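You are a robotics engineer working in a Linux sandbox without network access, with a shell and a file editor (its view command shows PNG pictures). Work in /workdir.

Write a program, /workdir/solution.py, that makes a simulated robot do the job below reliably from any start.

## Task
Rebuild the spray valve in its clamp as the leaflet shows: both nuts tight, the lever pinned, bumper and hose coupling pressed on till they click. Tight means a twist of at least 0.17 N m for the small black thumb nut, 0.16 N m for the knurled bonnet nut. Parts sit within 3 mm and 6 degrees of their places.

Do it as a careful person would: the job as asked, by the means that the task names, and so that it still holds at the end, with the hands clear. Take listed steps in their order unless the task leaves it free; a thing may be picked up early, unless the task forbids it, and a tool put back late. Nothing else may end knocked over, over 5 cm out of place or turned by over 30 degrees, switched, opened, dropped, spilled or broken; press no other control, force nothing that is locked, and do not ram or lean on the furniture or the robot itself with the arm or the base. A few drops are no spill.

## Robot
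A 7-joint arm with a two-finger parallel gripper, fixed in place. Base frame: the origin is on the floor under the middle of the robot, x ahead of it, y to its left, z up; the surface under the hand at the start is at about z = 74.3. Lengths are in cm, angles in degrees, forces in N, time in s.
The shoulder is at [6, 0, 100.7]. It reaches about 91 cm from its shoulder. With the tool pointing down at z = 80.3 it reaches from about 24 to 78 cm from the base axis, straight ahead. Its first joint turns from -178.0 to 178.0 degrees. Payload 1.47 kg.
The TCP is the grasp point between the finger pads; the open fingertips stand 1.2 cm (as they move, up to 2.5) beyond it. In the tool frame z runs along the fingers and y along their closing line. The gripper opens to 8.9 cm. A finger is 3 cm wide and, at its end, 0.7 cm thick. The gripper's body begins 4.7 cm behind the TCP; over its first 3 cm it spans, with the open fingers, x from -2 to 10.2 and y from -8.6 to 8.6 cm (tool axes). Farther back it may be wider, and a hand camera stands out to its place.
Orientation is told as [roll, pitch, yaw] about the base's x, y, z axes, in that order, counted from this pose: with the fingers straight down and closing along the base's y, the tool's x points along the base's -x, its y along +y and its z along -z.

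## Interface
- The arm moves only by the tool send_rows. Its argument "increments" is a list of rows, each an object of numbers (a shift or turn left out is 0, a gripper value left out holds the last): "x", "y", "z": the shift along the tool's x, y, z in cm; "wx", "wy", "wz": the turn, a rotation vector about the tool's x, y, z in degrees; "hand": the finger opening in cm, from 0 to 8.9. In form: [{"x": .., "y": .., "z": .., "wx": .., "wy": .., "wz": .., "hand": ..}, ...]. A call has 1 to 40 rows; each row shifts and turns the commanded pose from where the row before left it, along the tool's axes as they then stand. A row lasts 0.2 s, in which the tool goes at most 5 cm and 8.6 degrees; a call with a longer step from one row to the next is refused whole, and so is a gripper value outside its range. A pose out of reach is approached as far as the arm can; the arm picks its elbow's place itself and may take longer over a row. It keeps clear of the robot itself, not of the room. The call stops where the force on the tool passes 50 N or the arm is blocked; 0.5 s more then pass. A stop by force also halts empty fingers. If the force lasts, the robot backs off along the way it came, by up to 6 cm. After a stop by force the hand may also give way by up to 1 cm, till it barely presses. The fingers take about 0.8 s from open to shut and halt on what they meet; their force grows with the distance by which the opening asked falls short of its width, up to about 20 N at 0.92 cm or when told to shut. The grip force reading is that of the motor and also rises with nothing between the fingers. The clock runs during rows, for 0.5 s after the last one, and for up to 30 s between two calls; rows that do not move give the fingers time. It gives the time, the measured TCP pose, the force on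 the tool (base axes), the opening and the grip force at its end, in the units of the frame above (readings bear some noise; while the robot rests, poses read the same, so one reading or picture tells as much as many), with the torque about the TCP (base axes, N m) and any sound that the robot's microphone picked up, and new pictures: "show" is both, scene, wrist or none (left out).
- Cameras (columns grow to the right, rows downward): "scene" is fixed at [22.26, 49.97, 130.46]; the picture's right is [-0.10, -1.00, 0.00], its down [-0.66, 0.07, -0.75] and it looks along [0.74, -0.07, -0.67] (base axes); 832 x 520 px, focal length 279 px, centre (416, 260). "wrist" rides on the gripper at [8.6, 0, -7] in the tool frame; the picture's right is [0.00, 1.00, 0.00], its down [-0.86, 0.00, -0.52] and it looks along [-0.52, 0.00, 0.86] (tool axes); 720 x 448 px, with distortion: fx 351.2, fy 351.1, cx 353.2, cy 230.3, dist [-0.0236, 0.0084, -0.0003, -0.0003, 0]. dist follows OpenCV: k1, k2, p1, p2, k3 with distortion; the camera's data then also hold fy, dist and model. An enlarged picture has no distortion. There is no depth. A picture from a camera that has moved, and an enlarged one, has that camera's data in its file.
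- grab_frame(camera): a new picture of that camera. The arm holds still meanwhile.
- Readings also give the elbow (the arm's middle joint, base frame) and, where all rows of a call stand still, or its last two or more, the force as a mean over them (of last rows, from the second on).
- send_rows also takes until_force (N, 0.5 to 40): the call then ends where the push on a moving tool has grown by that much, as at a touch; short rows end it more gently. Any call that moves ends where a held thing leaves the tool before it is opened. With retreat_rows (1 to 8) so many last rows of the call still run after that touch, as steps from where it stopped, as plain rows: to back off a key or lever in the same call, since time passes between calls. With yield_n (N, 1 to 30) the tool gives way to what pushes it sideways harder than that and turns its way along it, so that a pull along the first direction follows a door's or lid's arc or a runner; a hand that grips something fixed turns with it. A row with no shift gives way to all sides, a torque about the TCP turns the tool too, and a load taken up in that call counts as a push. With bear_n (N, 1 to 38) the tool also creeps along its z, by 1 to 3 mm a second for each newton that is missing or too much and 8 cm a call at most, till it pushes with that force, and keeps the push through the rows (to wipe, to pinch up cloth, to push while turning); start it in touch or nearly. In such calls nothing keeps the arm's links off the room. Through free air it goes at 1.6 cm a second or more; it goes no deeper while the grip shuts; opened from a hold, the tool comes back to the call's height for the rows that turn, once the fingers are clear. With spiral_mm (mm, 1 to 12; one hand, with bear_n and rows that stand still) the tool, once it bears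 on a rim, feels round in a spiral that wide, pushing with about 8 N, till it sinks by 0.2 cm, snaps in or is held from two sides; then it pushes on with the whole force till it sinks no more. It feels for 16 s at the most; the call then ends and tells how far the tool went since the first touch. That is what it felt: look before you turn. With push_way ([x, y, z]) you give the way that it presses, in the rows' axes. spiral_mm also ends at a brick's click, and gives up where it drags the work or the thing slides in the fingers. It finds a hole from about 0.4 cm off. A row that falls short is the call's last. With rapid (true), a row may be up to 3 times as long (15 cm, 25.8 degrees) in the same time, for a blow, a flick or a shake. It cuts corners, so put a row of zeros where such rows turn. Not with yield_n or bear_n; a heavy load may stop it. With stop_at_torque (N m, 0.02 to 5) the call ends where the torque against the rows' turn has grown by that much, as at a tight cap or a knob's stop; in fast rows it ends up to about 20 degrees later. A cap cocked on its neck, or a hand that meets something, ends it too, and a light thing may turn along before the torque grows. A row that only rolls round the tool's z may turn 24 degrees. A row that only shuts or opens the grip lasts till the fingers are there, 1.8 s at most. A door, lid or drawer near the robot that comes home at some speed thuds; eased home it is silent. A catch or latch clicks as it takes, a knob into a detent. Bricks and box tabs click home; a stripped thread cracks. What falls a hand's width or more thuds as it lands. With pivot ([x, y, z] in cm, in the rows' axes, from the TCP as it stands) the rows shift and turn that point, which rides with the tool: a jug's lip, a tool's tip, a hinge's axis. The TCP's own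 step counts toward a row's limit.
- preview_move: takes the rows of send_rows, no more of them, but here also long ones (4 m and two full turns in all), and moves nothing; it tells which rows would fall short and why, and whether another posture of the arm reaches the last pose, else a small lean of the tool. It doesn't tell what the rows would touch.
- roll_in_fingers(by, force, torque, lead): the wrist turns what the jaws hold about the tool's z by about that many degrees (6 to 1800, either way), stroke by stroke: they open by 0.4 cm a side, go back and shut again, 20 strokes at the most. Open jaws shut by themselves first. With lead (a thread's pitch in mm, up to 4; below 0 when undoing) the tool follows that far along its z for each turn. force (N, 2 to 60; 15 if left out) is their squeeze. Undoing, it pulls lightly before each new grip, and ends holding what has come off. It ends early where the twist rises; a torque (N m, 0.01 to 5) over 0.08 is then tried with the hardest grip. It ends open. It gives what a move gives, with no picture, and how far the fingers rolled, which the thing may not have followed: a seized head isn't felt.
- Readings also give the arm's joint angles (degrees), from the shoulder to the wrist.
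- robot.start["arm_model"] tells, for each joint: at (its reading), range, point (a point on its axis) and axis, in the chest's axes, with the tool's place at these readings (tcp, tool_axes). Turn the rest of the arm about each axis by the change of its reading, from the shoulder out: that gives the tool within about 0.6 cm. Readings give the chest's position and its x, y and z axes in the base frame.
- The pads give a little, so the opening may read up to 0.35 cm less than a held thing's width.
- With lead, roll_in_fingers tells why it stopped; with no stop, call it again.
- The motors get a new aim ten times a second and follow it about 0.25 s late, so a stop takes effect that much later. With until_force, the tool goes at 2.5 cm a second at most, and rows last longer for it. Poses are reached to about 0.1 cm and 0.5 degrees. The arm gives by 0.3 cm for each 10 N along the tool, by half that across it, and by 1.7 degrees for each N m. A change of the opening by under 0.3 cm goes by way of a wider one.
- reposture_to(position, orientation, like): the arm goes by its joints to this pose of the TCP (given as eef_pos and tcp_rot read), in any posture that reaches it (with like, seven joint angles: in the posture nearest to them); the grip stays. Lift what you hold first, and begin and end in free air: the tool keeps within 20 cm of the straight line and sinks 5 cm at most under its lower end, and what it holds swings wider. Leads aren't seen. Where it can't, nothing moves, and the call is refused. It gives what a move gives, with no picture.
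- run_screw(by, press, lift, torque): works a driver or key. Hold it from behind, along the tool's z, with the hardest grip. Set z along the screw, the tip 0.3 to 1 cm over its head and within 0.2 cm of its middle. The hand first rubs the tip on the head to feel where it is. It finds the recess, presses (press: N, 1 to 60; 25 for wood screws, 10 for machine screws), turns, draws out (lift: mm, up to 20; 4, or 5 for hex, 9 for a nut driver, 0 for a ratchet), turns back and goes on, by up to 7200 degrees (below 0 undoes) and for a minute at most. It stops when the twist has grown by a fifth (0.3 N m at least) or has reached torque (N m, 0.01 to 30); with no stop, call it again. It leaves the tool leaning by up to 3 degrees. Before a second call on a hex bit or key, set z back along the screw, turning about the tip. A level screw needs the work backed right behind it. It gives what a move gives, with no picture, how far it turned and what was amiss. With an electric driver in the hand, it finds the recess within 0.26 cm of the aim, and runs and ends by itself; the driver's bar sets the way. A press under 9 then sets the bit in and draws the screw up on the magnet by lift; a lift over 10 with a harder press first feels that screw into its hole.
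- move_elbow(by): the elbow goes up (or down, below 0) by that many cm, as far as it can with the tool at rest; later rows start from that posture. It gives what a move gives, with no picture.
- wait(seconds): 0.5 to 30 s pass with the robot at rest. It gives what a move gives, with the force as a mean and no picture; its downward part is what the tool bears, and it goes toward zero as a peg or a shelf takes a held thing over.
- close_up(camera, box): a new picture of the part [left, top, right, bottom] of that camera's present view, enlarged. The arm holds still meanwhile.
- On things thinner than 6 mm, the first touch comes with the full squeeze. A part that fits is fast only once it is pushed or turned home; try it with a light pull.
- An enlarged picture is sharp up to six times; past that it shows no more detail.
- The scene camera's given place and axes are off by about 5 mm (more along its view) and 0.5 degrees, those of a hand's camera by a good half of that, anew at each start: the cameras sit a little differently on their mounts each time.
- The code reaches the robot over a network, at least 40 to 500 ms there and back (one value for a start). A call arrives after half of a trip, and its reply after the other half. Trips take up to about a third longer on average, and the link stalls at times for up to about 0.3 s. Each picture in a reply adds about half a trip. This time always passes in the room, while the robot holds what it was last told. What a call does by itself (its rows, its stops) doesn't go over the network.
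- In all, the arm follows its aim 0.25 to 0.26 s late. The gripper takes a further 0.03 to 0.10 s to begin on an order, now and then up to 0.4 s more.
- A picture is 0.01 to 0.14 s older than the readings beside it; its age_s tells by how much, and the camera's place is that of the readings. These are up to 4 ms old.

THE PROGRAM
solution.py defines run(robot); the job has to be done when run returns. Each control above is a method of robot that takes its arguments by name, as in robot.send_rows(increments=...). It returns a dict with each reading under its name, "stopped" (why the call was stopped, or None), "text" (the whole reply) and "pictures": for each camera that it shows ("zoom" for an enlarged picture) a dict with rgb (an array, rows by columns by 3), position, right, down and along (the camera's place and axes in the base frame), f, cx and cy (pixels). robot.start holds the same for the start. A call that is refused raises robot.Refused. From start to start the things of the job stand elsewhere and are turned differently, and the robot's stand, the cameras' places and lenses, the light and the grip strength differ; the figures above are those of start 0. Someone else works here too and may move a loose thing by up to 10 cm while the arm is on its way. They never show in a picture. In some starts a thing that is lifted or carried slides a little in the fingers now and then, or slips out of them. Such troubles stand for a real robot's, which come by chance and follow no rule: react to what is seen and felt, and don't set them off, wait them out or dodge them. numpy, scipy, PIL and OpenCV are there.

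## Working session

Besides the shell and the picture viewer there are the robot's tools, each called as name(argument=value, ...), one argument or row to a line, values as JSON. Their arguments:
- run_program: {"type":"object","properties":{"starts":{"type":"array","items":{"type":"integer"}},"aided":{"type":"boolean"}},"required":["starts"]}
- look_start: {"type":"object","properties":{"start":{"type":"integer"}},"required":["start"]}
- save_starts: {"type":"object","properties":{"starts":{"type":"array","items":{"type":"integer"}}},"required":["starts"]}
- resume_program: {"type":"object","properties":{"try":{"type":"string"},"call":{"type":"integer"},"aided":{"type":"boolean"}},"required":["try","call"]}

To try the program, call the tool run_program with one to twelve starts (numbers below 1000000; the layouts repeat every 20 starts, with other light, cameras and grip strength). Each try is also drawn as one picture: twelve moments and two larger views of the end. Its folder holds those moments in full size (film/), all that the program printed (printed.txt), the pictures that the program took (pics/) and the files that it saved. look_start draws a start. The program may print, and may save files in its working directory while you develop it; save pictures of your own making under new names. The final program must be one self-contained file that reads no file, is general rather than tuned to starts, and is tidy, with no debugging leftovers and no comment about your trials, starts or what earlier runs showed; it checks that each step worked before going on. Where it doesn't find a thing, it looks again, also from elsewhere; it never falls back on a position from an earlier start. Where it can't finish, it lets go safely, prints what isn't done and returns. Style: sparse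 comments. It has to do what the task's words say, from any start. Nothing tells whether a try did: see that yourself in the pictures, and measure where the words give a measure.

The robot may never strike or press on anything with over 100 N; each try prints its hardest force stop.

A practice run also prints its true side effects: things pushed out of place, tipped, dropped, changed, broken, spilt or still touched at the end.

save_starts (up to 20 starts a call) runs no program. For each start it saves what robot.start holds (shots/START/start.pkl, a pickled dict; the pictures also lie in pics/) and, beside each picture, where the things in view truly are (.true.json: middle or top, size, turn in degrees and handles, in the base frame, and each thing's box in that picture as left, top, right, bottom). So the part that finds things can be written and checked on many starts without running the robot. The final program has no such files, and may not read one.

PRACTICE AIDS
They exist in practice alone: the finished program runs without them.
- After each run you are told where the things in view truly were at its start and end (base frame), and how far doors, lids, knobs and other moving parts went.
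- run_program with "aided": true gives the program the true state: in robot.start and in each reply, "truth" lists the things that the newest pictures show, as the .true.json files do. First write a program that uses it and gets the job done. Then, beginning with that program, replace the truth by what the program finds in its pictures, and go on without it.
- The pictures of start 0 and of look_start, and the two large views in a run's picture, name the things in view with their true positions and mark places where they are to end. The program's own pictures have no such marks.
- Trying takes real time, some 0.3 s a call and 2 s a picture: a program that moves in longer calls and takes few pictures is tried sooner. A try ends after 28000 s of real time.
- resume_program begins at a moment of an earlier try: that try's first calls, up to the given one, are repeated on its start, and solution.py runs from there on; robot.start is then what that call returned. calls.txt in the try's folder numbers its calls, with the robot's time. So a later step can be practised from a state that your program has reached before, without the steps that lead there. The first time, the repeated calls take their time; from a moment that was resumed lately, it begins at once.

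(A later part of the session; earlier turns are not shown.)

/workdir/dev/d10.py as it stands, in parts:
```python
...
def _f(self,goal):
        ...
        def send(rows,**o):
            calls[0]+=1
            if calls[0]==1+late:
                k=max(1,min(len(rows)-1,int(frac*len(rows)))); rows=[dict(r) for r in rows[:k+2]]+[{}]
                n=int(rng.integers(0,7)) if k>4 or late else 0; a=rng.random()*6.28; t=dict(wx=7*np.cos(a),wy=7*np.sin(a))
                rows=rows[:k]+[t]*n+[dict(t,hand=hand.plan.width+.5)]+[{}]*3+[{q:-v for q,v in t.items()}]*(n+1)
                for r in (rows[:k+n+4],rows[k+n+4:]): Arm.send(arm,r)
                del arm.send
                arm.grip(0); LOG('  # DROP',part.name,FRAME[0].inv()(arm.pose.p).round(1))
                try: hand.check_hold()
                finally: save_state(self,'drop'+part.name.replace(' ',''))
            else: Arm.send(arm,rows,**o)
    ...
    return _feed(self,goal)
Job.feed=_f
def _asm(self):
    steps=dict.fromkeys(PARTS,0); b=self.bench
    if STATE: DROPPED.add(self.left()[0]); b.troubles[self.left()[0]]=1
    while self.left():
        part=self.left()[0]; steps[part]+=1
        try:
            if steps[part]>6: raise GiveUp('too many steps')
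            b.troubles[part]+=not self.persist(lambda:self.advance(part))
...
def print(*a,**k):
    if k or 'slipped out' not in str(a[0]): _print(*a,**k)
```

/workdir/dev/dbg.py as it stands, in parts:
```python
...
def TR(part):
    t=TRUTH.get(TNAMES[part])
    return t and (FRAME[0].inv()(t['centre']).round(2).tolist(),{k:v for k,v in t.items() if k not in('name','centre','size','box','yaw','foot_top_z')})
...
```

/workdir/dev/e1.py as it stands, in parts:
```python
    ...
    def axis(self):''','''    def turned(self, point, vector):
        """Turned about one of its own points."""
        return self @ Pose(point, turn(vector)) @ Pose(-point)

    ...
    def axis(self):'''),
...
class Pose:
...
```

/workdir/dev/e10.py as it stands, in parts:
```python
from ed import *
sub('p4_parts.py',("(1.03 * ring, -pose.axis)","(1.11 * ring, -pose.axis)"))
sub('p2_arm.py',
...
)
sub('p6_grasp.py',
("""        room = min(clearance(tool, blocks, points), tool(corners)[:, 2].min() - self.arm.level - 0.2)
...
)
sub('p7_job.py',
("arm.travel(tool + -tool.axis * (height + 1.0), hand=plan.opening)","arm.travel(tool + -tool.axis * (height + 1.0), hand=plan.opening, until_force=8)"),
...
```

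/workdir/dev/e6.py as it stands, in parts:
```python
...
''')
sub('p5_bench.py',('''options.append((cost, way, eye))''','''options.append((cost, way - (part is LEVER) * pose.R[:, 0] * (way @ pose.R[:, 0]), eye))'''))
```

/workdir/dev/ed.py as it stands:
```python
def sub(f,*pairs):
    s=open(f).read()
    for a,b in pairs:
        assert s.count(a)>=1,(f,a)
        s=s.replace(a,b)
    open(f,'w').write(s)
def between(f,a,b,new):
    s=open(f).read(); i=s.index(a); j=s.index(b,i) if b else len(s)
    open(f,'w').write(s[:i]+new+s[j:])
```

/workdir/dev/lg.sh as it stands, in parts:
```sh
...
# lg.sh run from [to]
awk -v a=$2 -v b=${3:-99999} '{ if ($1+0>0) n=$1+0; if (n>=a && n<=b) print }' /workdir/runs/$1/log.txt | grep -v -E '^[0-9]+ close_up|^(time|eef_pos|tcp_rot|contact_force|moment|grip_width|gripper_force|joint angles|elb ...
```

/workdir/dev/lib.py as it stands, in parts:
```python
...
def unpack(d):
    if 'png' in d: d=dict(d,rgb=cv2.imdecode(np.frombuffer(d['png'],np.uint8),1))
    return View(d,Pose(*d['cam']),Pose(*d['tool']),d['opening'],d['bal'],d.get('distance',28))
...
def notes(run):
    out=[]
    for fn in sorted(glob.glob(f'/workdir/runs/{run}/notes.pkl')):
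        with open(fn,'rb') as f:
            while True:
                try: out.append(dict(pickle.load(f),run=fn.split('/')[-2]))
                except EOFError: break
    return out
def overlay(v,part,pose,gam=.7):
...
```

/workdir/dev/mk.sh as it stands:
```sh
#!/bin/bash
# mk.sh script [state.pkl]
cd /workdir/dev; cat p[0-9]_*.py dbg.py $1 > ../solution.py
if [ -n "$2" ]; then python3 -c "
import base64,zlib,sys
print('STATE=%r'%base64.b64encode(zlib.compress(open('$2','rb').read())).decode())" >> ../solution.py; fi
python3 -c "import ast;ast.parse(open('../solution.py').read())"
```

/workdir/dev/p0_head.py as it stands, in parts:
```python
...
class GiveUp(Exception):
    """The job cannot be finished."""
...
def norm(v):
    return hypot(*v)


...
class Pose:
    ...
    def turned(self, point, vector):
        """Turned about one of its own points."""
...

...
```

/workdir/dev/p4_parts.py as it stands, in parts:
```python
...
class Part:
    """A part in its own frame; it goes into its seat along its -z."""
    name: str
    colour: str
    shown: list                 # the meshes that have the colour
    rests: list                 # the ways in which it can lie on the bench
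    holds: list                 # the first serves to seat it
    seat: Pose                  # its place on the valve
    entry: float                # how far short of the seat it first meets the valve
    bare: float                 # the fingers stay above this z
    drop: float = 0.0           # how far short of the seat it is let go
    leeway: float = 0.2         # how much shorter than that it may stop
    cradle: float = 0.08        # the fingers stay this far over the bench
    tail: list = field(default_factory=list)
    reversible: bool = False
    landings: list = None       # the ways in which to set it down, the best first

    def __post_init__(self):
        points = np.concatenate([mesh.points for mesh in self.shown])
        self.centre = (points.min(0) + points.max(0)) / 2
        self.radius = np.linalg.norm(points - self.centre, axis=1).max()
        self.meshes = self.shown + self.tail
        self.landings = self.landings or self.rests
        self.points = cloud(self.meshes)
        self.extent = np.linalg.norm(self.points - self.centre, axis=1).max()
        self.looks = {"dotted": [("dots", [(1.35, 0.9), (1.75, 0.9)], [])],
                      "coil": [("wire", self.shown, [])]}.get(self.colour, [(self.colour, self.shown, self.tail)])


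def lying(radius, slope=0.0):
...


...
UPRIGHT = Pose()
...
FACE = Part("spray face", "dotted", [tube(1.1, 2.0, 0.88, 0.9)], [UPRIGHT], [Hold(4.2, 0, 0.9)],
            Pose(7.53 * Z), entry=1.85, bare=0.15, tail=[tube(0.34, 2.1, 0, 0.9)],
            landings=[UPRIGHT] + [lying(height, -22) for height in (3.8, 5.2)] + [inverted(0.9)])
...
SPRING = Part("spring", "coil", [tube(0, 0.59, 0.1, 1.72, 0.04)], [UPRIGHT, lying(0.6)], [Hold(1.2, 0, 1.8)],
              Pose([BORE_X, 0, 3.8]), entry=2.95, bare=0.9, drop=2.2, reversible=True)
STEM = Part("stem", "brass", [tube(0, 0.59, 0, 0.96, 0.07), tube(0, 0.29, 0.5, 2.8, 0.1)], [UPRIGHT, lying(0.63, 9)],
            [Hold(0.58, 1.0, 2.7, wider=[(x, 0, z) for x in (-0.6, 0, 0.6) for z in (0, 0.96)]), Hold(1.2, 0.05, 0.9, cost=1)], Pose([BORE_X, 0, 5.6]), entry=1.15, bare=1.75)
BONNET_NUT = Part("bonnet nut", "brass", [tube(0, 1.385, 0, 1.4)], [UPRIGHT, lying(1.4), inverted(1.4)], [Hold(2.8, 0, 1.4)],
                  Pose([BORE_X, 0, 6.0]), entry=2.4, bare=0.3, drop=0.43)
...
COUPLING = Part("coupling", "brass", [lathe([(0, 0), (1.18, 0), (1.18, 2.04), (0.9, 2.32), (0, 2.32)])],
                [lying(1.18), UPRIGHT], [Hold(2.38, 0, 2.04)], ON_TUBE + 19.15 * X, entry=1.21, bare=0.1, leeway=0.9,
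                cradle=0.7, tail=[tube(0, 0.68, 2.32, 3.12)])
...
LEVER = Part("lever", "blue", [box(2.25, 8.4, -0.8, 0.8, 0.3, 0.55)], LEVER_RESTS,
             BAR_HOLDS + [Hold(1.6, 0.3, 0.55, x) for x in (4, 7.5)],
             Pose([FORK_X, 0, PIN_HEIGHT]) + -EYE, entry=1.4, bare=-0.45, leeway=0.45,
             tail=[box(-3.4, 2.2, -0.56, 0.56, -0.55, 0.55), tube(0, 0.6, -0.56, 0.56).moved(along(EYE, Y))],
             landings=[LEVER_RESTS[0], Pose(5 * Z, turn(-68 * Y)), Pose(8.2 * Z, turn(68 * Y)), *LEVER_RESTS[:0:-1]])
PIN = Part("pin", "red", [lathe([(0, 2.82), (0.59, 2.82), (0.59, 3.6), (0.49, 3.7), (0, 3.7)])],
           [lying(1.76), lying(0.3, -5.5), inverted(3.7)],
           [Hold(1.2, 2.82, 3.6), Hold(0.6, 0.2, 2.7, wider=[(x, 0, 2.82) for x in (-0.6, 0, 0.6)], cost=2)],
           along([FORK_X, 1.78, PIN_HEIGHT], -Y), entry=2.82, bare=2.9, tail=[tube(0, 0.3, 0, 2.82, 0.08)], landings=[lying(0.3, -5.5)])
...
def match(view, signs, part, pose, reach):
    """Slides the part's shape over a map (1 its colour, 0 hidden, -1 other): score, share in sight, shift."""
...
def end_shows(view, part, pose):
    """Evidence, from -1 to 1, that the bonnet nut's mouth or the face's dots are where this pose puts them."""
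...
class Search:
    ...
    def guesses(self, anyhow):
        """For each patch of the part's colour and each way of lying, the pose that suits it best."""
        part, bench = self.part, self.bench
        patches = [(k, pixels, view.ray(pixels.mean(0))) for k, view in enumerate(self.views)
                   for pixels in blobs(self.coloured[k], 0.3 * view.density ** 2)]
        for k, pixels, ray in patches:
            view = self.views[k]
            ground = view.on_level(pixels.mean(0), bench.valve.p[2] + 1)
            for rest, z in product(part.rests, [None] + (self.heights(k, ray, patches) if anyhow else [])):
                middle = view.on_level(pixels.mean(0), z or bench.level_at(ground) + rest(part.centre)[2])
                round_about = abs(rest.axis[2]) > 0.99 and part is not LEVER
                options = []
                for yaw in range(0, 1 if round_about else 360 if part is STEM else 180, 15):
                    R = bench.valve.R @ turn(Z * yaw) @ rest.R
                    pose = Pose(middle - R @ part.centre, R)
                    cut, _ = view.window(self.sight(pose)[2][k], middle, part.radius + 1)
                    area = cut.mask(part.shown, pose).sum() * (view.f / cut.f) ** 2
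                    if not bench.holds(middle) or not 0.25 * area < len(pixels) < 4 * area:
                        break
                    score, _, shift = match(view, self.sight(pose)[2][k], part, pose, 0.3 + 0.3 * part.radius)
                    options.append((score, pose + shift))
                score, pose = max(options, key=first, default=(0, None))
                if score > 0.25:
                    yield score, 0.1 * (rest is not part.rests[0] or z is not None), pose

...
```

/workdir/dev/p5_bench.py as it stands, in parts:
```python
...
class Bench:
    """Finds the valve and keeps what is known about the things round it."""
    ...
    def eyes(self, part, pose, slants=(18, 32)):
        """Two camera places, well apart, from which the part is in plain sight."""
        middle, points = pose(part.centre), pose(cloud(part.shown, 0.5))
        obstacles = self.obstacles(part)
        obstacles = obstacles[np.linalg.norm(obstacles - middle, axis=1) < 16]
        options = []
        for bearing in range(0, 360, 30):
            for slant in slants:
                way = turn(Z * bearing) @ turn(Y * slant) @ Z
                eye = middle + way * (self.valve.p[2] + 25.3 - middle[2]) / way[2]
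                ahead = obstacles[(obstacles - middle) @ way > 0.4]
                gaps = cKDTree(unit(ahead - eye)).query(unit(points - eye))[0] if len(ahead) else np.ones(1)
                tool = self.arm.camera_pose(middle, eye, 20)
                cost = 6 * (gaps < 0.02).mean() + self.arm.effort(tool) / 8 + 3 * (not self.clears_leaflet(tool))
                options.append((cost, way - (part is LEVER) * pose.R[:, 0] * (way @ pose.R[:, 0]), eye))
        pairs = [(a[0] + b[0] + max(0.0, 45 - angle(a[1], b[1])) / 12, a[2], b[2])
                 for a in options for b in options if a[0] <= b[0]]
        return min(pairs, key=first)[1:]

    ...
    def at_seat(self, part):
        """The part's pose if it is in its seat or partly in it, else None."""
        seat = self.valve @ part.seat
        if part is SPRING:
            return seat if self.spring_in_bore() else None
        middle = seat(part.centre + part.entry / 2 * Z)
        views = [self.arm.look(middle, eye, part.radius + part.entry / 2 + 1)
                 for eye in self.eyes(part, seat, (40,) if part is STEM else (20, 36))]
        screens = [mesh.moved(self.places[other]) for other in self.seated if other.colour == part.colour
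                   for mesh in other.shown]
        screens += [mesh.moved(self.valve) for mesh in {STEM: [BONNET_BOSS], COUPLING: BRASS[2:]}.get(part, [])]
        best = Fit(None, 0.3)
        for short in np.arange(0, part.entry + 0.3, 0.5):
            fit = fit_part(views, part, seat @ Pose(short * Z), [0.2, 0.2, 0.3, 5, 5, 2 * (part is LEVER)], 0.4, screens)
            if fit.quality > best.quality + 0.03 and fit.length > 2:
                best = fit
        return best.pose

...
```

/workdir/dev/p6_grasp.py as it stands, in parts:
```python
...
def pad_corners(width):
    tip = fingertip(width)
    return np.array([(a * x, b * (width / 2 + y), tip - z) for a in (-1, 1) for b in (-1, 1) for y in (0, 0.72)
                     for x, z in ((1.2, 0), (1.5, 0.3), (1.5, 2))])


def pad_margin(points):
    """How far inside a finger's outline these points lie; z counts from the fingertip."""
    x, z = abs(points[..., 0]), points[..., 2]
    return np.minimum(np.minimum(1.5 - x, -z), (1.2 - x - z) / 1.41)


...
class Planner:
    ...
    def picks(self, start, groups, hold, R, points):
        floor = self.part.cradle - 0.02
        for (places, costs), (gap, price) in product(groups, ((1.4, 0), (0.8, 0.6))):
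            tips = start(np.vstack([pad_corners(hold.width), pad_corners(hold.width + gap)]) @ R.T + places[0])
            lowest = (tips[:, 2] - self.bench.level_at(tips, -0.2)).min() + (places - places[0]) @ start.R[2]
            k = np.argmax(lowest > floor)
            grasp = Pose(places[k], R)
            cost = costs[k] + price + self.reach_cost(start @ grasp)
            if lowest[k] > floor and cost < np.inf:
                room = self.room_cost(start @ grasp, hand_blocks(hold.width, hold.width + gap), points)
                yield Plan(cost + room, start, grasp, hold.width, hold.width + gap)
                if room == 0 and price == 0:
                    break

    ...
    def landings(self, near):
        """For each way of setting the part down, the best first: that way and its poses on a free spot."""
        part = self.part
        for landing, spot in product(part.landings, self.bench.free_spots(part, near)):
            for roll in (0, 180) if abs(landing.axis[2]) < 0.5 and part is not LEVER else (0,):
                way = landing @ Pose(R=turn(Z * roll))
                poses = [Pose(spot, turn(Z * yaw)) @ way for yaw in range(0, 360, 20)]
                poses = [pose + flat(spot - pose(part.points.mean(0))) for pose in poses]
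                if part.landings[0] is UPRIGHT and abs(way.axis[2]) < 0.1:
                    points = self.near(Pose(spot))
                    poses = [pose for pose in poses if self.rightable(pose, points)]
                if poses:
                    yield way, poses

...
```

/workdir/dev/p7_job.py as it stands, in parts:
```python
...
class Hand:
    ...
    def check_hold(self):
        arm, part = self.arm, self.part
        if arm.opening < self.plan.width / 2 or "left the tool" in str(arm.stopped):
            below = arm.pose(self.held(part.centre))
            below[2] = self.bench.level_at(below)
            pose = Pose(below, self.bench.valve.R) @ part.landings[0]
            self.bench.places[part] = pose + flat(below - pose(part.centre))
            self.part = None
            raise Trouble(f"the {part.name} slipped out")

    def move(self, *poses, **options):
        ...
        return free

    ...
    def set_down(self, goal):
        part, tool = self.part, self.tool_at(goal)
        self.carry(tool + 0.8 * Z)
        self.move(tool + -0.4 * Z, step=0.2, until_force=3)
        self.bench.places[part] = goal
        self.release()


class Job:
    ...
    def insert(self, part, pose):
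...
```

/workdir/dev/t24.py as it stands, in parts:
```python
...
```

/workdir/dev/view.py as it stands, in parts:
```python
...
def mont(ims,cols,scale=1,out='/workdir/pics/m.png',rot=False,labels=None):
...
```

```bash
cd /workdir/dev; L=../runs/037_start310/log.txt; sed -n '/DROP spray/,/== thumb/p' $L | grep -v -E 'close_up|repo' | sed -e 's/  */ /g' -e 's/\[ /[/g' -e "s/{'mean force'[^}]*}//" | sed -E 's/ \[(-?[0-9]+, ){6}-?[0-9]+\]//' | grep -E '#|\{2\}' | cut -c1-170 | head -40; echo; sed -n '/plan spring cost 8.9/,/TROUBLE/p' $L | sed -e 's/  */ /g' -e 's/\[ /[/g' -e "s/{'mean force'[^}]*}//" -e "s/ {position.*} \[/ [/" | sed -E 's/ \[(-?[0-9]+, ){6}-?[0-9]+\]//' | cut -c1-170 | head -14
```

```text
 # DROP spray face [2.9 -1.3 16.2]
 # TROUBLE the spray face slipped out
128 241.3 send {2} [2.94 -1.33 16.19] -128.7 [-0. -0.2] F [0.3 0.6 0.2] Mz -0.03 w 0.98 0.0 
 # at_seat spray face 0.37/6 0.25/6 0.33/5 0.41/5 0.38/2 [0.21 -0.13 1.33] [2.5 0.7 0. ] true [2.56 -0.76 0.77] 27
 # plan spray face cost 1.1 at [0.2 -0.09 8.86] ax [0.01 -0.04 1. ] tilts 3 0 grasp [0. 0. 2.5] way [0. 0. 1.21]
137 258.9 send {2} [0.28 -0.29 12.96] -139.9 [2.3 0.8] F [-0.1 0. 0.1] Mz 0.0 w 5.62 0.0 
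 # pick spray face q0.36 L3.3 [-0.07 -0.03 -0.06] [0. 0. 0.] true-fit [-1.31 2.07 -0.44] {'tilt': 27}
140 263.1 send {2} [0.2 -0.27 11.74] -139.9 [2.3 0.5] F [-0.2 0.4 3.3] Mz -0.01 w 0.0 22.1 
 # TROUBLE the fingers did not close on the spray face
141 264.6 send {2} [0.27 -0.31 11.7 ] -140.0 [2.3 0.5] F [1.1 0.1 2.7] Mz 0.01 w 1.01 0.0 
 # at_seat spray face 0.33/4 0.47/5 0.44/5 0.35/5 0.41/5 [-0.12 -0.07 0.72] [-1.1 -0.4 -0. ] true [2.36 -0.56 0.47] 17
 # plan spray face cost 1.0 at [-0.11 -0.09 8.25] ax [-0.01 0.02 1. ] tilts 1 0 grasp [0. 0. 2.5] way [0. 0. 1.77]
151 283.9 send {2} [-0.13 -0.01 12.38] -0.0 [-1.1 -0.5] F [1. -0.3 -0.1] Mz 0.0 w 5.57 0.1 
 # pick spray face q0.33 L1.8 [-0.06 -0. -0.06] [0. 0. 0.] true-fit [2.54 -0.47 -0.22] {'tilt': 17}
154 288.0 send {2} [-0.83 0.09 11.18] 0.5 [-1.1 -0.1] F [-8.7 -4.7 7.4] Mz 0.1 w 0.67 27.9 
 # TROUBLE the fingers did not close on the spray face
155 290.8 send {2} [-0.87 0.04 11.22] 0.6 [-1.3 -0.1] F [-0.1 0.5 -0.7] Mz -0.01 w 1.68 0.1 
 # at_seat spray face 0.61/5 0.39/5 0.37/6 0.26/6 0.42/6 [0.06 0.16 0.15] [-0.9 0.8 0. ] true [2.36 -0.76 -0.13] 9
 # == thumb nut

 # plan spring cost 8.9 at [14.89 -5.91 0.6 ] ax [0.66 -0.75 -0. ] tilts 55 35 grasp [-1.96 0. 2.86] way [0. 0. 0.]
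821 1414.7 repo [21.64 -13.65 28.55] -48.9 [41.6 36.2] F [-0.3 -0.4 1. ] Mz 0.0 w 8.9 0.1 
822 1427.2 send {13, until_force: 8} [17.68 -9.27 3.6 ] -48.8 [41.5 36.3] F [-1. 0.1 0. ] Mz 0.01 w 2.58 0.0 
823 close_up
 # pick spring q0.58 L7.9 [0.03 -0. 0.03] [0. 0. 0.] true-fit [0.01 0.05 0.01] {'tilt': 90}
824 1429.7 send {5, until_force: 5} [16.88 -8.27 2.67] -48.8 [41.5 36.3] F [0.2 -0.3 0.7] Mz 0.03 w 2.54 0.0 stopped in row 5: the force on the tool changed by as much as
825 1431.3 send {2} [16.93 -8.29 2.67] -48.8 [41.6 36.3] F [0.7 -0.3 0.9] Mz 0.01 w 0.01 22.8 
 # TROUBLE the fingers did not close on the spring
```

```bash
cd /workdir/dev; L=../runs/037_start310/log.txt; sed -n '/DROP bonnet/,/== sleeve/p' $L | grep '#' | grep -v -E 'short|measure|pick' | sed -e 's/  */ /g' -e 's/\[ /[/g' | cut -c1-150 | head -40;  sed -n '/DROP coupling/,/TROUBLE the coupling did/p' $L | grep '#' | grep -v -E 'short' | sed -e 's/  */ /g' -e 's/\[ /[/g' | cut -c1-150 | head
```

```text
 # DROP bonnet nut [3.6 7.2 15.7]
 # TROUBLE the bonnet nut slipped out
 # at_seat bonnet nut 0.03/27 0.03/27 0.08/27 0.06/27 0.05/27 None None true [-14.4 14.66 -6.35] 180
 # inspect bonnet nut guess [3.7 7.5 0.7] s0.00 None None true [-4.4 14.66 0.35] 180
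 # inspect bonnet nut guess [-4.4 14.6 0.5] s0.39 [-4.42 14.64 0.4 ] tilt 180 true [-4.4 14.66 0.35] 180
 # inspect bonnet nut guess [-4.4 14.6 0.4] s0.60 [-4.44 14.65 0.4 ] tilt 180 true [-4.4 14.66 0.35] 180
 # TROUBLE the fingers have no way to the bonnet nut
 # at_seat bonnet nut 0.02/27 0.04/27 0.08/27 0.07/27 0.08/27 None None true [-14.4 14.66 -6.35] 180
 # inspect bonnet nut guess [-4.4 14.6 0.4] s0.36 [-4.44 14.65 0.4 ] tilt 180 true [-4.4 14.66 0.35] 180
 # inspect bonnet nut guess [-4.4 14.7 0.4] s0.59 [-4.44 14.65 0.4 ] tilt 180 true [-4.4 14.66 0.35] 180
 # inspect bonnet nut guess [-4.4 14.6 0.5] s0.36 [-4.44 14.64 0.4 ] tilt 180 true [-4.4 14.66 0.35] 180
 # inspect bonnet nut guess [-4.4 14.6 0.4] s0.56 [-4.41 14.65 0.4 ] tilt 180 true [-4.4 14.66 0.35] 180
 # inspect bonnet nut guess [-4.5 14.8 0.1] s0.53 [-4.43 14.67 0.4 ] tilt 180 true [-4.4 14.66 0.35] 180
 # inspect bonnet nut guess [-4.4 14.7 0.4] s0.59 [-4.42 14.66 0.4 ] tilt 180 true [-4.4 14.66 0.35] 180
 # inspect bonnet nut guess [-4.4 14.6 0.4] s0.35 [-4.42 14.63 0.4 ] tilt 180 true [-4.4 14.66 0.35] 180
 # inspect bonnet nut guess [-4.4 14.6 0.4] s0.59 [-4.41 14.64 0.4 ] tilt 180 true [-4.4 14.66 0.35] 180
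 # inspect bonnet nut guess [-4.3 14.9 -0.1] s0.56 [-4.42 14.65 0.4 ] tilt 180 true [-4.4 14.66 0.35] 180
 # inspect bonnet nut guess [-4.4 14.7 0.4] s0.57 [-4.44 14.65 0.4 ] tilt 180 true [-4.4 14.66 0.35] 180
 # plan bonnet nut cost 20.6 at [-4.41 14.64 1.1 ] ax [-0. -0. -1.] tilts 40 40 grasp [-0.47 0. -1.36] way [0. 0. 0.]
 # inspect bonnet nut guess [15. -8. 0.7] s0.66 [14.92 -8.11 0.7 ] tilt 180 true [17.13 -13.6 18.95] 180
 # plan bonnet nut cost 7.1 at [14.92 -8.11 1.4 ] ax [0. -0. -1.] tilts 55 35 grasp [-1.39 0. -1.15] way [0. 0. 0.]
 # inspect bonnet nut guess [-11. -1. 1.4] s0.65 [-11.05 -0.89 1.4 ] tilt 90 true [-11.04 -0.93 1.35] 90
 # plan bonnet nut cost 6.2 at [-11.06 -1.59 1.4 ] ax [0. 1. -0.] tilts 30 60 grasp [1.42 0. 2.72] way [0. 0. 0.]
 # at_seat bonnet nut 0.54/27 0.48/27 0.51/27 0.23/27 0.11/27 [0.19 0.02 0.69] [-0.5 0.9 -0. ] true [0.27 0.02 0.65] 180
 # plan bonnet nut cost 1.5 at [10.18 0.02 6.69] ax [0.02 0.01 1. ] tilts 1 0 grasp [0. 0. 2.78] way [0. 0. 2.34]
 # at_seat bonnet nut 0.50/27 0.51/27 0.50/27 0.53/27 0.54/27 [0.21 -0.07 0.73] [-0.2 2.8 0. ] true [0.26 -0.18 0.65] 180
 # plan bonnet nut cost 1.5 at [10.18 -0.08 6.73] ax [0.05 0. 1. ] tilts 3 0 grasp [0. 0. 2.78] way [0. 0. 2.33]
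 # at_seat bonnet nut 0.57/27 0.52/27 0.54/27 0.51/27 0.55/27 [0.16 0.05 0.68] [0.6 1.4 -0. ] true [0.27 0.02 0.65] 180
 # == sleeve
 # DROP coupling [28.2 -11.2 15.5]
 # TROUBLE the coupling slipped out
 # at_seat coupling 0.20/24 0.03/21 0.01/19 0.00/19 None None true [2.72 -12.01 3.42] 45
 # inspect coupling guess [27.7 -11.2 1.2] s0.51 [24.05 -12.02 1.92] tilt 45 true [24.13 -12.01 1.85] 45
 # inspect coupling guess [24.3 -12. 1.6] s0.55 [24.03 -12.01 2.02] tilt 43 true [24.13 -12.01 1.85] 45
 # inspect coupling guess [24.3 -12. 1.7] s0.55 [24.03 -12. 1.93] tilt 45 true [24.13 -12.01 1.85] 45
 # inspect coupling guess [24.3 -12. 1.7] s0.59 [24.05 -12.01 1.98] tilt 43 true [24.13 -12.01 1.85] 45
 # plan coupling cost 4.3 at [25.11 -11.86 0.84] ax [-0.68 -0.1 0.73] tilts 33 15 grasp [-1.82 0. 2.17] way [0. 0. 0.]
 # pick coupling q0.68 L12.6 [-0.01 -0. 0.04] [0. 0. 0.] true-fit [0.04 0.02 -0.19] {'tilt': 45}
 # measure coupling q0.63 L7.5 [0.06 -0. -0.01] [0. 0. 0.] true-fit [-0.07 -0.04 -0.06] {'tilt': 91}
```

```bash
cd /workdir/dev; python3 - <<'E'
import re,glob,collections,numpy as np
d=collections.defaultdict(list)
for f in glob.glob('/workdir/runs/03[0-7]_*/log.txt')+glob.glob('/workdir/runs/029_*/log.txt'):
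    for l in open(f):
        m=re.match(r'\s*# at_seat ([a-z ]+?) ((?:\d\.\d\d/\d+ ?)+) (\[.*?\]|None).*true \[(.*?)\]',l)
        if m and m[3]!='None':
            fits=[tuple(map(float,x.split('/'))) for x in m[2].split()]; b=(0.3,0)
            for q,L in fits:
                if q>b[0]+.03 and L>2: b=(q,L)
            e=np.array(m[3][1:-1].split(),float); t=np.array(m[4].split(),float)
            d[m[1]].append((b,np.linalg.norm(e-t)<.5,f.split('/')[-2]))
for k,v in d.items():
    g=np.array([b for b,ok,_ in v if ok]); print(k,len(g),'q',np.percentile(g[:,0],[0,10,50]).round(2),'L',np.percentile(g[:,1],[0,10,50]),'qL',np.percentile(g.prod(1),[0,10,50]).round(1),'bad',[(b,r[1:3]+r[9:]) for b,ok,r in v if not ok and not r.startswith('036')][:6])
E
OPENBLAS_NUM_THREADS=1 python3 - <<'E'
import sys; sys.path.insert(0,'/workdir/dev')
from lib import *
ns=notes('037_start310'); ims=[]
n=[n for n in ns if n['tag']=='inspect' and n['part']=='bonnet nut'][-1]; pose=Pose(*n['fit'])
for v in n['views']:
    view=unpack(v); ims.append(overlay(view,BONNET_NUT,pose)); print([round(end_shows(view,BONNET_NUT,w),2) for w in (pose,pose.turned(BONNET_NUT.centre,180*X))])
n=[n for n in ns if n['tag']=='at_seat' and n['part']=='spray face'][-1]
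for v in n['views']: ims.append(overlay(unpack(v),FACE,Pose(*n['fit'])))
mont(ims,4,.55)
E
```

```text
gasket 14 q [0.6  0.65 0.75] L [54. 54. 54.] qL [32.4 35.  40.5] bad []
spray face 13 q [0.75 1.   1.  ] L [22. 22. 22.] qL [16.5 22.  22. ] bad [((0.41, 5.0), '37310'), ((0.47, 5.0), '37310'), ((0.61, 5.0), '37310')]
thumb nut 24 q [0.55 0.67 0.72] L [26. 26. 26.] qL [14.3 17.4 18.6] bad []
bumper 15 q [0.52 0.55 0.6 ] L [72. 72. 72.] qL [37.4 39.5 43.2] bad []
bonnet nut 25 q [0.35 0.43 0.48] L [27. 27. 27.] qL [ 9.4 11.6 13. ] bad []
sleeve 10 q [0.56 0.65 0.7 ] L [49. 49. 49.] qL [27.4 31.9 34.3] bad []
coupling 11 q [0.49 0.6  0.68] L [22. 22. 24.] qL [11.3 13.4 15.4] bad []
stem 11 q [0.65 0.65 0.78] L [5. 5. 5.] qL [3.2 3.5 4. ] bad [((0.39, 12.0), '350')]
lever 10 q [0.49 0.55 0.76] L [18.  18.  22.5] qL [10.3 10.6 14.3] bad []
pin 10 q [0.5  0.62 0.68] L [13. 13. 13.] qL [6.5 8.  8.9] bad []
[0.0, 0.28]
[0.0, -0.06]
```

View /workdir/pics/m.png

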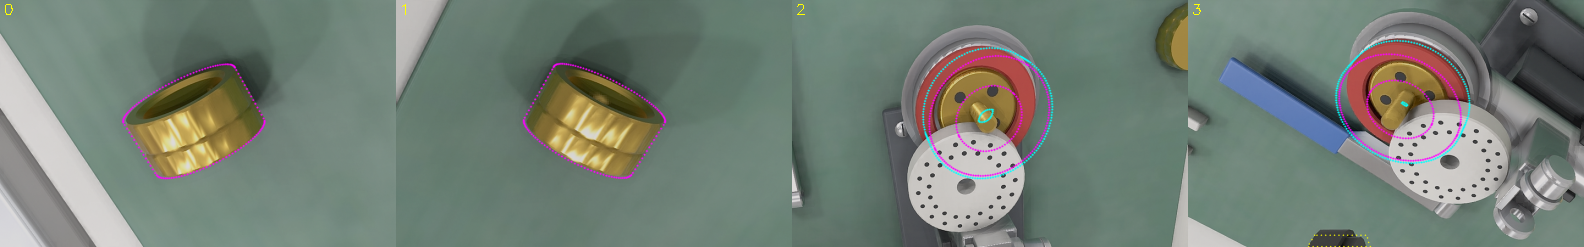

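```bash
cd /workdir/dev; cat t4.py; OPENBLAS_NUM_THREADS=1 timeout 280 python3 t4.py > t4_before.out; tail -22 t4_before.out | cut -c1-200
```

```text
from lib import *
import time,os
from multiprocessing import Pool
cv2.setNumThreads(1)
def state(k):
    f=f'/workdir/dev/st/{k}.pkl'
    if not os.path.exists(f):
        b=mkbench(k); b.take_stock()
        pickle.dump(dict(valve=(b.valve.p,b.valve.R),mat=b.mat,front=b.front,fix=b.fixtures,places={p.name:(q.p,q.R) for p,q in b.places.items()}),open(f,'wb'))
    return restore(pickle.load(open(f,'rb')),k)
def run(k):
    b=state(k); out=[]; t=time.time()
    for part in PARTS:
        if part not in b.places: out.append('none'); continue
        pose=b.places[part]
        if part is not GASKET:
            ax=pose.axis if abs(pose.axis[2])<.5 else Z
            pose=Pose(pose.p,swing(pose.axis,unit(flat(ax)) if ax is not Z else Z)@pose.R)
        pl=Planner(b,part); p=pl.to_seat(pose); tag=''
        if p is None or p.cost>9: tag='R%.0f:'%(p.cost if p else 99); p=pl.to_bench(pose)
        if p is not None and norm(pl.way_out(p))>0 and part is not PIN: tag+='W%.0f:'%norm(pl.way_out(p))
        if p is None: out.append(part.name[:6]+' X')
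        else:
            a,g=p.start@p.grasp,p.goal@p.grasp
            out.append(tag+f'{p.cost:.1f}'+(f'({part.name[:6]} {angle(a.axis,-Z):.0f}/{angle(g.axis,-Z):.0f})' if angle(a.axis,-Z)+angle(g.axis,-Z)>25 or p.cost>4 or tag else ''))
        b.places[part]=b.valve@part.seat; b.seated.append(part)
    return f'{k}: '+' '.join(out)+f' t{time.time()-t:.1f}'
if __name__=='__main__':
    os.makedirs('st',exist_ok=True)
    print('\n'.join(Pool(2).map(run,range(20))))
0: 2.8 0.9 2.2 1.0 1.8 3.1 5.7(bonnet 40/40) 0.6 1.7 0.7 2.0 t8.8
1: 2.2 1.4 2.0 1.0 4.9(spring 5/5) 1.5 0.9 0.7 2.1 0.7 2.4 t16.0
2: 2.4 2.5 0.9 W1:2.1(bumper 5/5) 3.6 2.3 0.9 0.5 1.1 0.8 1.8 t10.9
3: 2.1 2.4 1.5 1.0 1.8 2.3 4.1(bonnet 20/20) 0.5 1.1 W2:3.4(lever 10/10) 1.6 t6.5
4: 1.6 0.9 0.9 2.4 2.3 1.5 1.9 1.0 1.6 W1:3.5(lever 0/0) 1.4 t7.1
5: 2.3 0.9 0.9 2.0 2.5 2.0 2.4 1.1 2.5 0.7 2.4 t8.7
6: 3.2 0.9 2.5 1.0 2.2 2.1 2.9(bonnet 15/15) 0.5 1.1 R14:3.6(lever 5/5) 1.8 t7.8
7: 2.1 1.2 1.3 2.2 2.5 1.9 1.2 0.5 1.1 2.1 1.5 t5.5
8: 1.8 2.9(spray  15/15) 0.8 1.0 2.4 stem X 1.2 1.0 1.6 1.6 1.4 t21.6
9: 2.5 2.4 3.6 1.0 5.4(spring 10/10) 3.3 0.9 1.3 1.6 lever X 1.4 t10.5
10: 3.3 1.0 2.4 1.0 1.8 1.5 1.6 0.5 1.1 6.6(lever 40/40) 1.5 t6.8
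11: 3.4 2.7 1.9 1.5 2.7 2.8 W1:8.4(bonnet 0/0) 0.6 1.7 0.8 2.0 t11.5
12: 1.6 1.5 1.5 4.5(bumper 25/25) 2.3 3.9 1.8 1.0 1.6 R99:W6:2.9(lever 5/5) 1.4 t8.0
13: 1.9 0.9 1.5 1.9 6.0(spring 30/30) 3.4 1.7 1.3 1.6 7.3(lever 15/15) 1.4 t4.5
14: 2.3 2.7 1.3 2.1 2.5 1.5 1.4 1.0 1.6 W1:3.2(lever 20/20) 1.4 t7.0
15: 3.1 1.8 0.9 2.4 1.8 1.5 1.9 0.5 1.1 0.7 1.5 t7.2
16: 2.6 0.9 2.6 1.0 2.6 1.5 1.7 0.5 1.1 2.2 1.8 t7.1
17: 2.0 2.3 1.5 1.1 1.8 3.7(stem 15/15) 0.9 0.5 1.1 2.4 1.6 t7.1
18: 2.0 2.5 1.8 2.3 2.1 4.9(stem 10/10) 2.3 0.5 1.6 0.7 2.0 t8.6
19: 4.7(gasket 17/35) 2.6 0.9 2.2 1.8 2.9 2.1 0.8 1.1 1.6 1.4 t9.3
```

```bash
cd /workdir/dev; cat > e11.py <<'E'
from ed import *
sub('p6_grasp.py',
("""    return np.array([(a * x, b * (width / 2 + y), tip - z) for a in (-1, 1) for b in (-1, 1) for y in (0, 0.72)
                     for x, z in ((1.2, 0), (1.5, 0.3), (1.5, 2))])""",
"""    return np.array([(x, side * (width / 2 + y), tip - z)
                     for x, side, y, z in product((-1.5, 1.5), (-1, 1), (0, 0.72), (0, 2))])"""),
("    return np.minimum(np.minimum(1.5 - x, -z), (1.2 - x - z) / 1.41)\n","    return np.minimum(1.5 - x, -z)\n"),
("floor = self.part.cradle - 0.02","floor = self.part.cradle"),
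)
sub('p4_parts.py',
("cradle: float = 0.08 ","cradle: float = 0.04 "),
("entry=2.95, bare=0.9, drop=2.2, reversible=True)","entry=2.95, bare=0.9, drop=2.2, reversible=True,\n              landings=[UPRIGHT + 0.6 * Z, lying(0.6)])"),
("entry=1.15, bare=1.75)","entry=1.15, bare=1.75,\n            landings=[UPRIGHT + 0.3 * Z, lying(0.63, 9)])"),
)
sub('p6_grasp.py',("if part.landings[0] is UPRIGHT and abs(way.axis[2]) < 0.1:","if part.landings[0].axis[2] == 1 and abs(way.axis[2]) < 0.2:"))
sub('p7_job.py',
("self.move(tool + -0.4 * Z, step=0.2, until_force=3)","self.move(tool + -0.9 * Z, step=0.2, until_force=3)"),
("pose = Pose(below, self.bench.valve.R) @ part.landings[0]","pose = Pose(below, self.bench.valve.R) @ part.rests[0]"))
sub('p5_bench.py',
("""        options = []
        for bearing in range(0, 360, 30):""","""        idle = pose.R[:, 0] if part is LEVER else np.cross(Z, pose.axis) * (part in (FACE, BONNET_NUT))
        options = []
        for bearing in range(0, 360, 30):"""),
("way - (part is LEVER) * pose.R[:, 0] * (way @ pose.R[:, 0]), eye","way - idle * (way @ idle), eye"),
("""            if fit.quality > best.quality + 0.03 and fit.length > 2:
                best = fit
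        return best.pose""","""            if fit.quality > best.quality + 0.03 and fit.length > (14 if part is FACE else 2):
                best = fit
        if best.pose and part is BONNET_NUT:
            return max((best.pose, best.pose.turned(part.centre, 180 * X)),
                       key=lambda pose: sum(end_shows(view, part, pose) for view in views))
        return best.pose"""))
E
python3 e11.py; OPENBLAS_NUM_THREADS=1 timeout 280 python3 t4.py > t4_after.out; python3 - <<'E'
import re
for a,b in zip(open('/workdir/dev/t4_before.out'),open('/workdir/dev/t4_after.out')):
    f=lambda s:re.sub(r'\((\w+) +',r'(\1_',s).replace(' X','_X').split()[:-1]
    d=[(x,y) for x,y in zip(f(a),f(b)) if x!=y and ('(' in x+y or 'X' in x+y)]
    if d: print(a.split()[0],d)
E
OPENBLAS_NUM_THREADS=1 python3 t24.py spring | cut -c1-100 | head -12;  OPENBLAS_NUM_THREADS=1 python3 t24.py stem | cut -c1-100 | head -12
cat > t27.py <<'E'
from lib import *
o=[]
for n in notes('03[1-7]_*'):
    if n['tag']=='at_seat' and n['part']=='bonnet nut' and n['q']>.3:
        p=Pose(*n['fit']); o.append((n['run'][1:3],round(sum(end_shows(unpack(v),BONNET_NUT,p.turned(BONNET_NUT.centre,180*X)) for v in n['views']),1)))
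print(o)
E
python3 t27.py
```

```text
0: [('5.7(bonnet_40/40)', '5.9(bonnet_40/40)')]
3: [('4.1(bonnet_20/20)', '4.3(bonnet_25/25)'), ('W2:3.4(lever_10/10)', 'W2:3.5(lever_10/10)')]
6: [('2.9(bonnet_15/15)', '3.2(bonnet_15/15)'), ('R14:3.6(lever_5/5)', 'R10:3.7(lever_5/5)')]
8: [('2.9(spray_15/15)', '3.2(spray_15/15)')]
9: [('5.4(spring_10/10)', '5.5(spring_5/5)')]
10: [('6.6(lever_40/40)', '7.6(lever_40/40)')]
11: [('W1:8.4(bonnet_0/0)', 'R10:10.9(bonnet_20/20)')]
12: [('4.5(bumper_25/25)', '4.6(bumper_25/25)'), ('R99:W6:2.9(lever_5/5)', 'R99:W6:3.0(lever_20/20)')]
13: [('6.0(spring_30/30)', '6.5(spring_30/30)'), ('7.3(lever_15/15)', '7.3(lever_10/10)')]
14: [('W1:3.2(lever_20/20)', 'W1:3.5(lever_20/20)')]
17: [('3.7(stem_15/15)', '4.0(stem_15/15)')]
18: [('4.9(stem_10/10)', '5.0(stem_10/10)')]
19: [('4.7(gasket_17/35)', '5.3(gasket_17/35)')]
spring 13 0 False ('7', '0', 'tilts 55 35', 1.2, array([-0.67,  0.  ,  0.33]))
spring 13 30 False ('7', '0', 'tilts 60 30', 1.2, array([-0.75,  0.  ,  0.28]))
spring 13 60 False ('8', '0', 'tilts 35 55', 1.2, array([0.31, 0.  , 0.73]))
spring 13 90 True ('7', '0', 'tilts 60 30', 1.2, array([-0.75,  0.  ,  0.28]))
spring 13 120 True ('7', '0', 'tilts 55 35', 1.2, array([-0.67,  0.  ,  0.33]))
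spring 13 150 True ('8', '0', 'tilts 55 35', 1.2, array([-0.67,  0.  ,  0.33]))
spring 13 180 True ('7', '0', 'tilts 55 35', 1.2, array([-0.67,  0.  ,  0.33]))
spring 13 210 True ('7', '0', 'tilts 60 30', 1.2, array([-0.75,  0.  ,  0.28]))
spring 13 240 False ('8', '0', 'tilts 35 55', 1.2, array([0.31, 0.  , 0.73]))
spring 13 270 False ('7', '0', 'tilts 60 30', 1.2, array([-0.75,  0.  ,  0.28]))
spring 13 300 False ('7', '0', 'tilts 55 35', 1.2, array([-0.67,  0.  ,  0.33]))
spring 13 330 False ('8', '0', 'tilts 55 35', 1.2, array([-0.67,  0.  ,  0.33]))
stem 13 0 False ('5', '99', 'tilts 1 1', 1.2, array([0.43, 0.  , 0.55]))
stem 13 30 False ('2', '99', 'tilts 4 4', 1.2, array([0.36, 0.  , 0.51]))
stem 13 60 True ('11', '0', 'tilts 59 40', 0.58, array([-0.89,  0.  ,  1.05]))
stem 13 90 True ('12', '0', 'tilts 59 40', 0.58, array([-0.89,  0.  ,  1.05]))
stem 13 120 True ('12', '0', 'tilts 59 40', 0.58, array([-0.89,  0.  ,  1.05]))
stem 13 150 False ('2', '99', 'tilts 6 6', 1.2, array([0.29, 0.  , 0.8 ]))
stem 13 180 True ('11', '0', 'tilts 59 40', 0.58, array([-0.89,  0.  ,  1.05]))
stem 13 210 True ('11', '0', 'tilts 59 40', 0.58, array([-0.89,  0.  ,  1.05]))
stem 13 240 True ('11', '0', 'tilts 59 40', 0.58, array([-0.89,  0.  ,  1.05]))
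stem 13 270 True ('13', '0', 'tilts 59 40', 0.58, array([-0.89,  0.  ,  1.05]))
stem 13 300 False ('6', '99', 'tilts 6 6', 1.2, array([0.29, 0.  , 0.8 ]))
stem 13 330 False ('2', '99', 'tilts 4 4', 1.2, array([-0.36,  0.  ,  0.51]))
[('31', -2.0), ('31', -2.0), ('31', -2.0), ('31', -2.0), ('31', -2.0), ('31', -2.0), ('31', -2.0), ('31', -2.0), ('31', -2.0), ('31', -2.0), ('31', -2.0), ('31', -2.0), ('31', -2.0), ('31', -2.0), ('31', -2.0), ('31', -2.0), ('35', -2.0), ('35', -2.0), ('36', -2.0), ('36', -2.0), ('36', -2.0), ('36', -2.0), ('37', -2.0), ('37', -2.0), ('37', 1.3), ('37', 0.9), ('37', 0.7), ('37', -2.0), ('37', -2.0)]
```

```bash
cd /workdir/dev; python3 - <<'E'
from ed import *
sub('d10.py',("n=int(rng.integers(0,7)) if k>4 or late else 0;","n=int(rng.integers(0,7)) if (k>4 or late) and part in (SPRING,STEM,BONNET_NUT,LEVER,PIN,COUPLING) else 0;"),
("Job.feed=_f\n","""Job.feed=_f
_loc=Bench.locate
def _l(self,part):
    t=TR(part)
    if t and (t[0][2]<-3 or t[0][1]>20): raise GiveUp('gone')
    return _loc(self,part)
Bench.locate=_l
"""))
E
./mk.sh d10.py
```

```text
(no output)
```

run_program(
  starts=[509,614,711,806],
  aided=true,
)

```text
start 509: the program ran to its end; ended at 3080 s after 889 calls; force stops 0; side effects: sv pin on the floor; picture: runs/038_start509/film.png
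truly, at the start (base frame, cm): face gasket middle [46.5, 33.2, 75.0], turned -51.0 degrees; spray face middle [41.5, 16.7, 74.4], turned 102.0 degrees; valve spring middle [55.7, 33.2, 75.2], turned 165.0 degrees; valve stem middle [67.0, 39.5, 75.7], turned -15.0 degrees; grip sleeve middle [74.5, 8.0, 75.6], turned 45.0 degrees; squeeze lever middle [85.3, 9.1, 74.6], turned 100.0 degrees; pivot pin middle [65.1, 10.6, 76.1], turned -45.0 degrees; small black thumb nut middle [58.0, 28.2, 74.9], turned 120.0 degrees; rubber bumper middle [69.4, 16.9, 75.5], turned -52.0 degrees; knurled bonnet nut middle [51.2, 40.8, 75.0], turned 33.0 degrees; hose coupling middle [69.9, 2.1, 75.5], turned -135.0 degrees
truly, at the end (base frame, cm): spray face middle [59.7, 34.9, 82.2], turned 73.0 degrees; valve stem middle [66.8, 27.9, 81.3], turned 58.0 degrees; grip sleeve middle [70.7, 23.9, 78.8], turned -135.0 degrees; squeeze lever middle [67.6, 27.0, 83.2], turned -45.0 degrees; small black thumb nut middle [59.7, 34.9, 83.3], turned 40.0 degrees; rubber bumper middle [59.7, 34.9, 81.6], turned 78.0 degrees; knurled bonnet nut middle [66.8, 27.9, 81.0], turned 29.0 degrees; hose coupling middle [104.8, 14.1, 75.2], turned 4.0 degrees; spray valve leaflet middle [86.0, 44.9, 87.3], turned -42.0 degrees
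FAILED thumb nut too many steps ([0.14, 0.04, 9.13], {'tilt': 180})
FAILED coupling the coupling was not found ([46.77, 17.15, 1.03], {'tilt': 90})
Trouble: the arm did not get there (None).
FAILED pin gone ([19.1, 4.25, -73.67], {'tilt': 96})
The valve is rebuilt.

start 614: the program ran to its end; ended at 1870 s after 751 calls; force stops 0; side effects: sv lever was dropped, not set down; sv coupling was dropped, not set down; picture: runs/038_start614/film.png
truly, at the start (base frame, cm): face gasket middle [46.4, 29.7, 74.5], turned -31.0 degrees; spray face middle [55.5, 29.3, 74.7], turned 52.0 degrees; valve spring middle [47.5, 21.3, 75.2], turned -173.0 degrees; valve stem middle [48.6, 41.8, 75.7], turned 67.0 degrees; grip sleeve middle [71.0, 11.6, 75.6], turned 45.0 degrees; squeeze lever middle [75.8, 33.5, 74.9], turned -39.0 degrees; pivot pin middle [61.6, 14.1, 76.1], turned -45.0 degrees; small black thumb nut middle [54.0, 13.1, 74.9], turned -60.0 degrees; rubber bumper middle [34.9, 28.1, 75.4], turned -90.0 degrees; knurled bonnet nut middle [60.2, 43.1, 75.0], turned -16.0 degrees; hose coupling middle [66.4, 5.7, 75.5], turned -135.0 degrees
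truly, at the end (base frame, cm): spray face middle [56.1, 38.5, 82.2], turned -88.0 degrees; grip sleeve middle [67.2, 27.4, 78.8], turned 45.0 degrees; squeeze lever middle [45.4, 21.1, 74.9], turned -118.0 degrees; pivot pin middle [61.6, 14.1, 76.1], turned -45.0 degrees; small black thumb nut middle [56.1, 38.5, 83.3], turned 8.0 degrees; rubber bumper middle [56.1, 38.5, 81.6], turned -157.0 degrees; knurled bonnet nut middle [63.2, 31.4, 81.0], turned -115.0 degrees; hose coupling middle [70.8, 23.9, 78.8], turned 49.0 degrees; spray valve leaflet middle [82.5, 51.6, 87.3], turned -54.0 degrees
Trouble: the arm did not get there (None).
Trouble: reposture_to was refused: it found no way there; nothing moved.
Trouble: reposture_to was refused: it found no way there; nothing moved.
Trouble: reposture_to was refused: it found no way there; nothing moved.
Trouble: reposture_to was refused: it found no way there; nothing moved.
FAILED lever the hand did not get free ([3.49, -12.59, 26.35], {'tilt': 98})
The valve is rebuilt.

start 711: the program ran to its end; ended at 2436 s after 1110 calls; force stops 0; side effects: none; picture: runs/038_start711/film.png
truly, at the start (base frame, cm): face gasket middle [25.2, 35.2, 75.3], turned -49.0 degrees; spray face middle [23.3, 27.3, 74.6], turned 144.0 degrees; valve spring middle [47.4, 7.5, 75.2], turned -171.0 degrees; valve stem middle [40.4, 7.8, 75.4], turned 156.0 degrees; grip sleeve middle [56.8, 11.6, 75.6], turned 45.0 degrees; squeeze lever middle [68.3, 16.3, 74.9], turned -71.0 degrees; pivot pin middle [47.4, 14.1, 76.1], turned -45.0 degrees; small black thumb nut middle [35.3, 35.4, 74.9], turned 174.0 degrees; rubber bumper middle [32.3, 42.0, 75.5], turned -127.0 degrees; knurled bonnet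 nut middle [49.3, 27.5, 75.0], turned -127.0 degrees; hose coupling middle [52.3, 5.7, 75.5], turned -135.0 degrees; spray valve leaflet middle [65.2, 49.5, 87.3], turned -46.0 degrees
truly, at the end (base frame, cm): spray face middle [42.1, 38.5, 82.2], turned 81.0 degrees; valve spring middle [51.1, 30.1, 74.9], turned 133.0 degrees; valve stem middle [40.4, 7.8, 75.4], turned 156.0 degrees; grip sleeve middle [53.0, 27.4, 78.8], turned -135.0 degrees; squeeze lever middle [68.3, 16.3, 74.9], turned -71.0 degrees; pivot pin middle [47.4, 14.1, 76.1], turned -45.0 degrees; small black thumb nut middle [42.0, 38.5, 83.3], turned -36.0 degrees; rubber bumper middle [42.0, 38.5, 81.6], turned -123.0 degrees; knurled bonnet nut middle [49.1, 31.4, 81.0], turned -35.0 degrees; hose coupling middle [56.6, 23.9, 78.8], turned 46.0 degrees; spray valve leaflet middle [65.2, 49.5, 87.3], turned -46.0 degrees
Trouble: the fingers have no way to the spring.
Trouble: the fingers have no way to the spring.
Trouble: the fingers have no way to the spring.
Trouble: the fingers have no way to the spring.
Trouble: the fingers have no way to the spring.
FAILED spring too many steps ([12.21, 0.49, 0.71], {'tilt': 90})
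Trouble: the fingers met something near the sleeve.
Trouble: the fingers met something near the sleeve.
Trouble: the fingers met something near the sleeve.
The valve is rebuilt.

start 806: the program ran to its end; ended at 2726 s after 1342 calls; force stops 0; side effects: none; picture: runs/038_start806/film.png
truly, at the start (base frame, cm): face gasket middle [46.7, -8.4, 74.5], turned -73.0 degrees; spray face middle [67.8, -19.6, 74.7], turned 119.0 degrees; valve spring middle [55.6, 3.3, 74.9], turned 146.0 degrees; grip sleeve middle [48.4, -42.0, 75.6], turned 0.0 degrees; squeeze lever middle [51.7, -27.6, 74.9], turned 67.0 degrees; pivot pin middle [43.6, -33.5, 76.1], turned -90.0 degrees; small black thumb nut middle [34.5, -9.3, 74.6], turned -19.0 degrees; rubber bumper middle [61.8, -1.8, 75.5], turned 18.0 degrees; knurled bonnet nut middle [52.4, -58.5, 74.7], turned 127.0 degrees; hose coupling middle [41.0, -42.9, 75.5], turned 180.0 degrees
truly, at the end (base frame, cm): spray face middle [56.9, -12.4, 82.2], turned 76.0 degrees; grip sleeve middle [56.9, -28.2, 78.7], turned 180.0 degrees; squeeze lever middle [56.9, -23.7, 83.2], turned -90.0 degrees; small black thumb nut middle [56.9, -12.5, 83.3], turned -97.0 degrees; rubber bumper middle [56.9, -12.5, 81.6], turned 79.0 degrees; knurled bonnet nut middle [56.9, -22.5, 81.0], turned 66.0 degrees; hose coupling middle [56.9, -33.1, 78.8], turned 178.0 degrees; spray valve leaflet middle [85.1, -25.6, 87.3], turned -96.0 degrees
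Trouble: the fingers did not close on the stem.
Trouble: the lever could not be taken in a useful grip.
Trouble: reposture_to was refused: it found no way there; nothing moved.
Trouble: reposture_to was refused: it found no way there; nothing moved.
Trouble: reposture_to was refused: it found no way there; nothing moved.
FAILED lever too many steps ([11.17, -0.03, 9.01], {'tilt': 1})
The valve is rebuilt.
```

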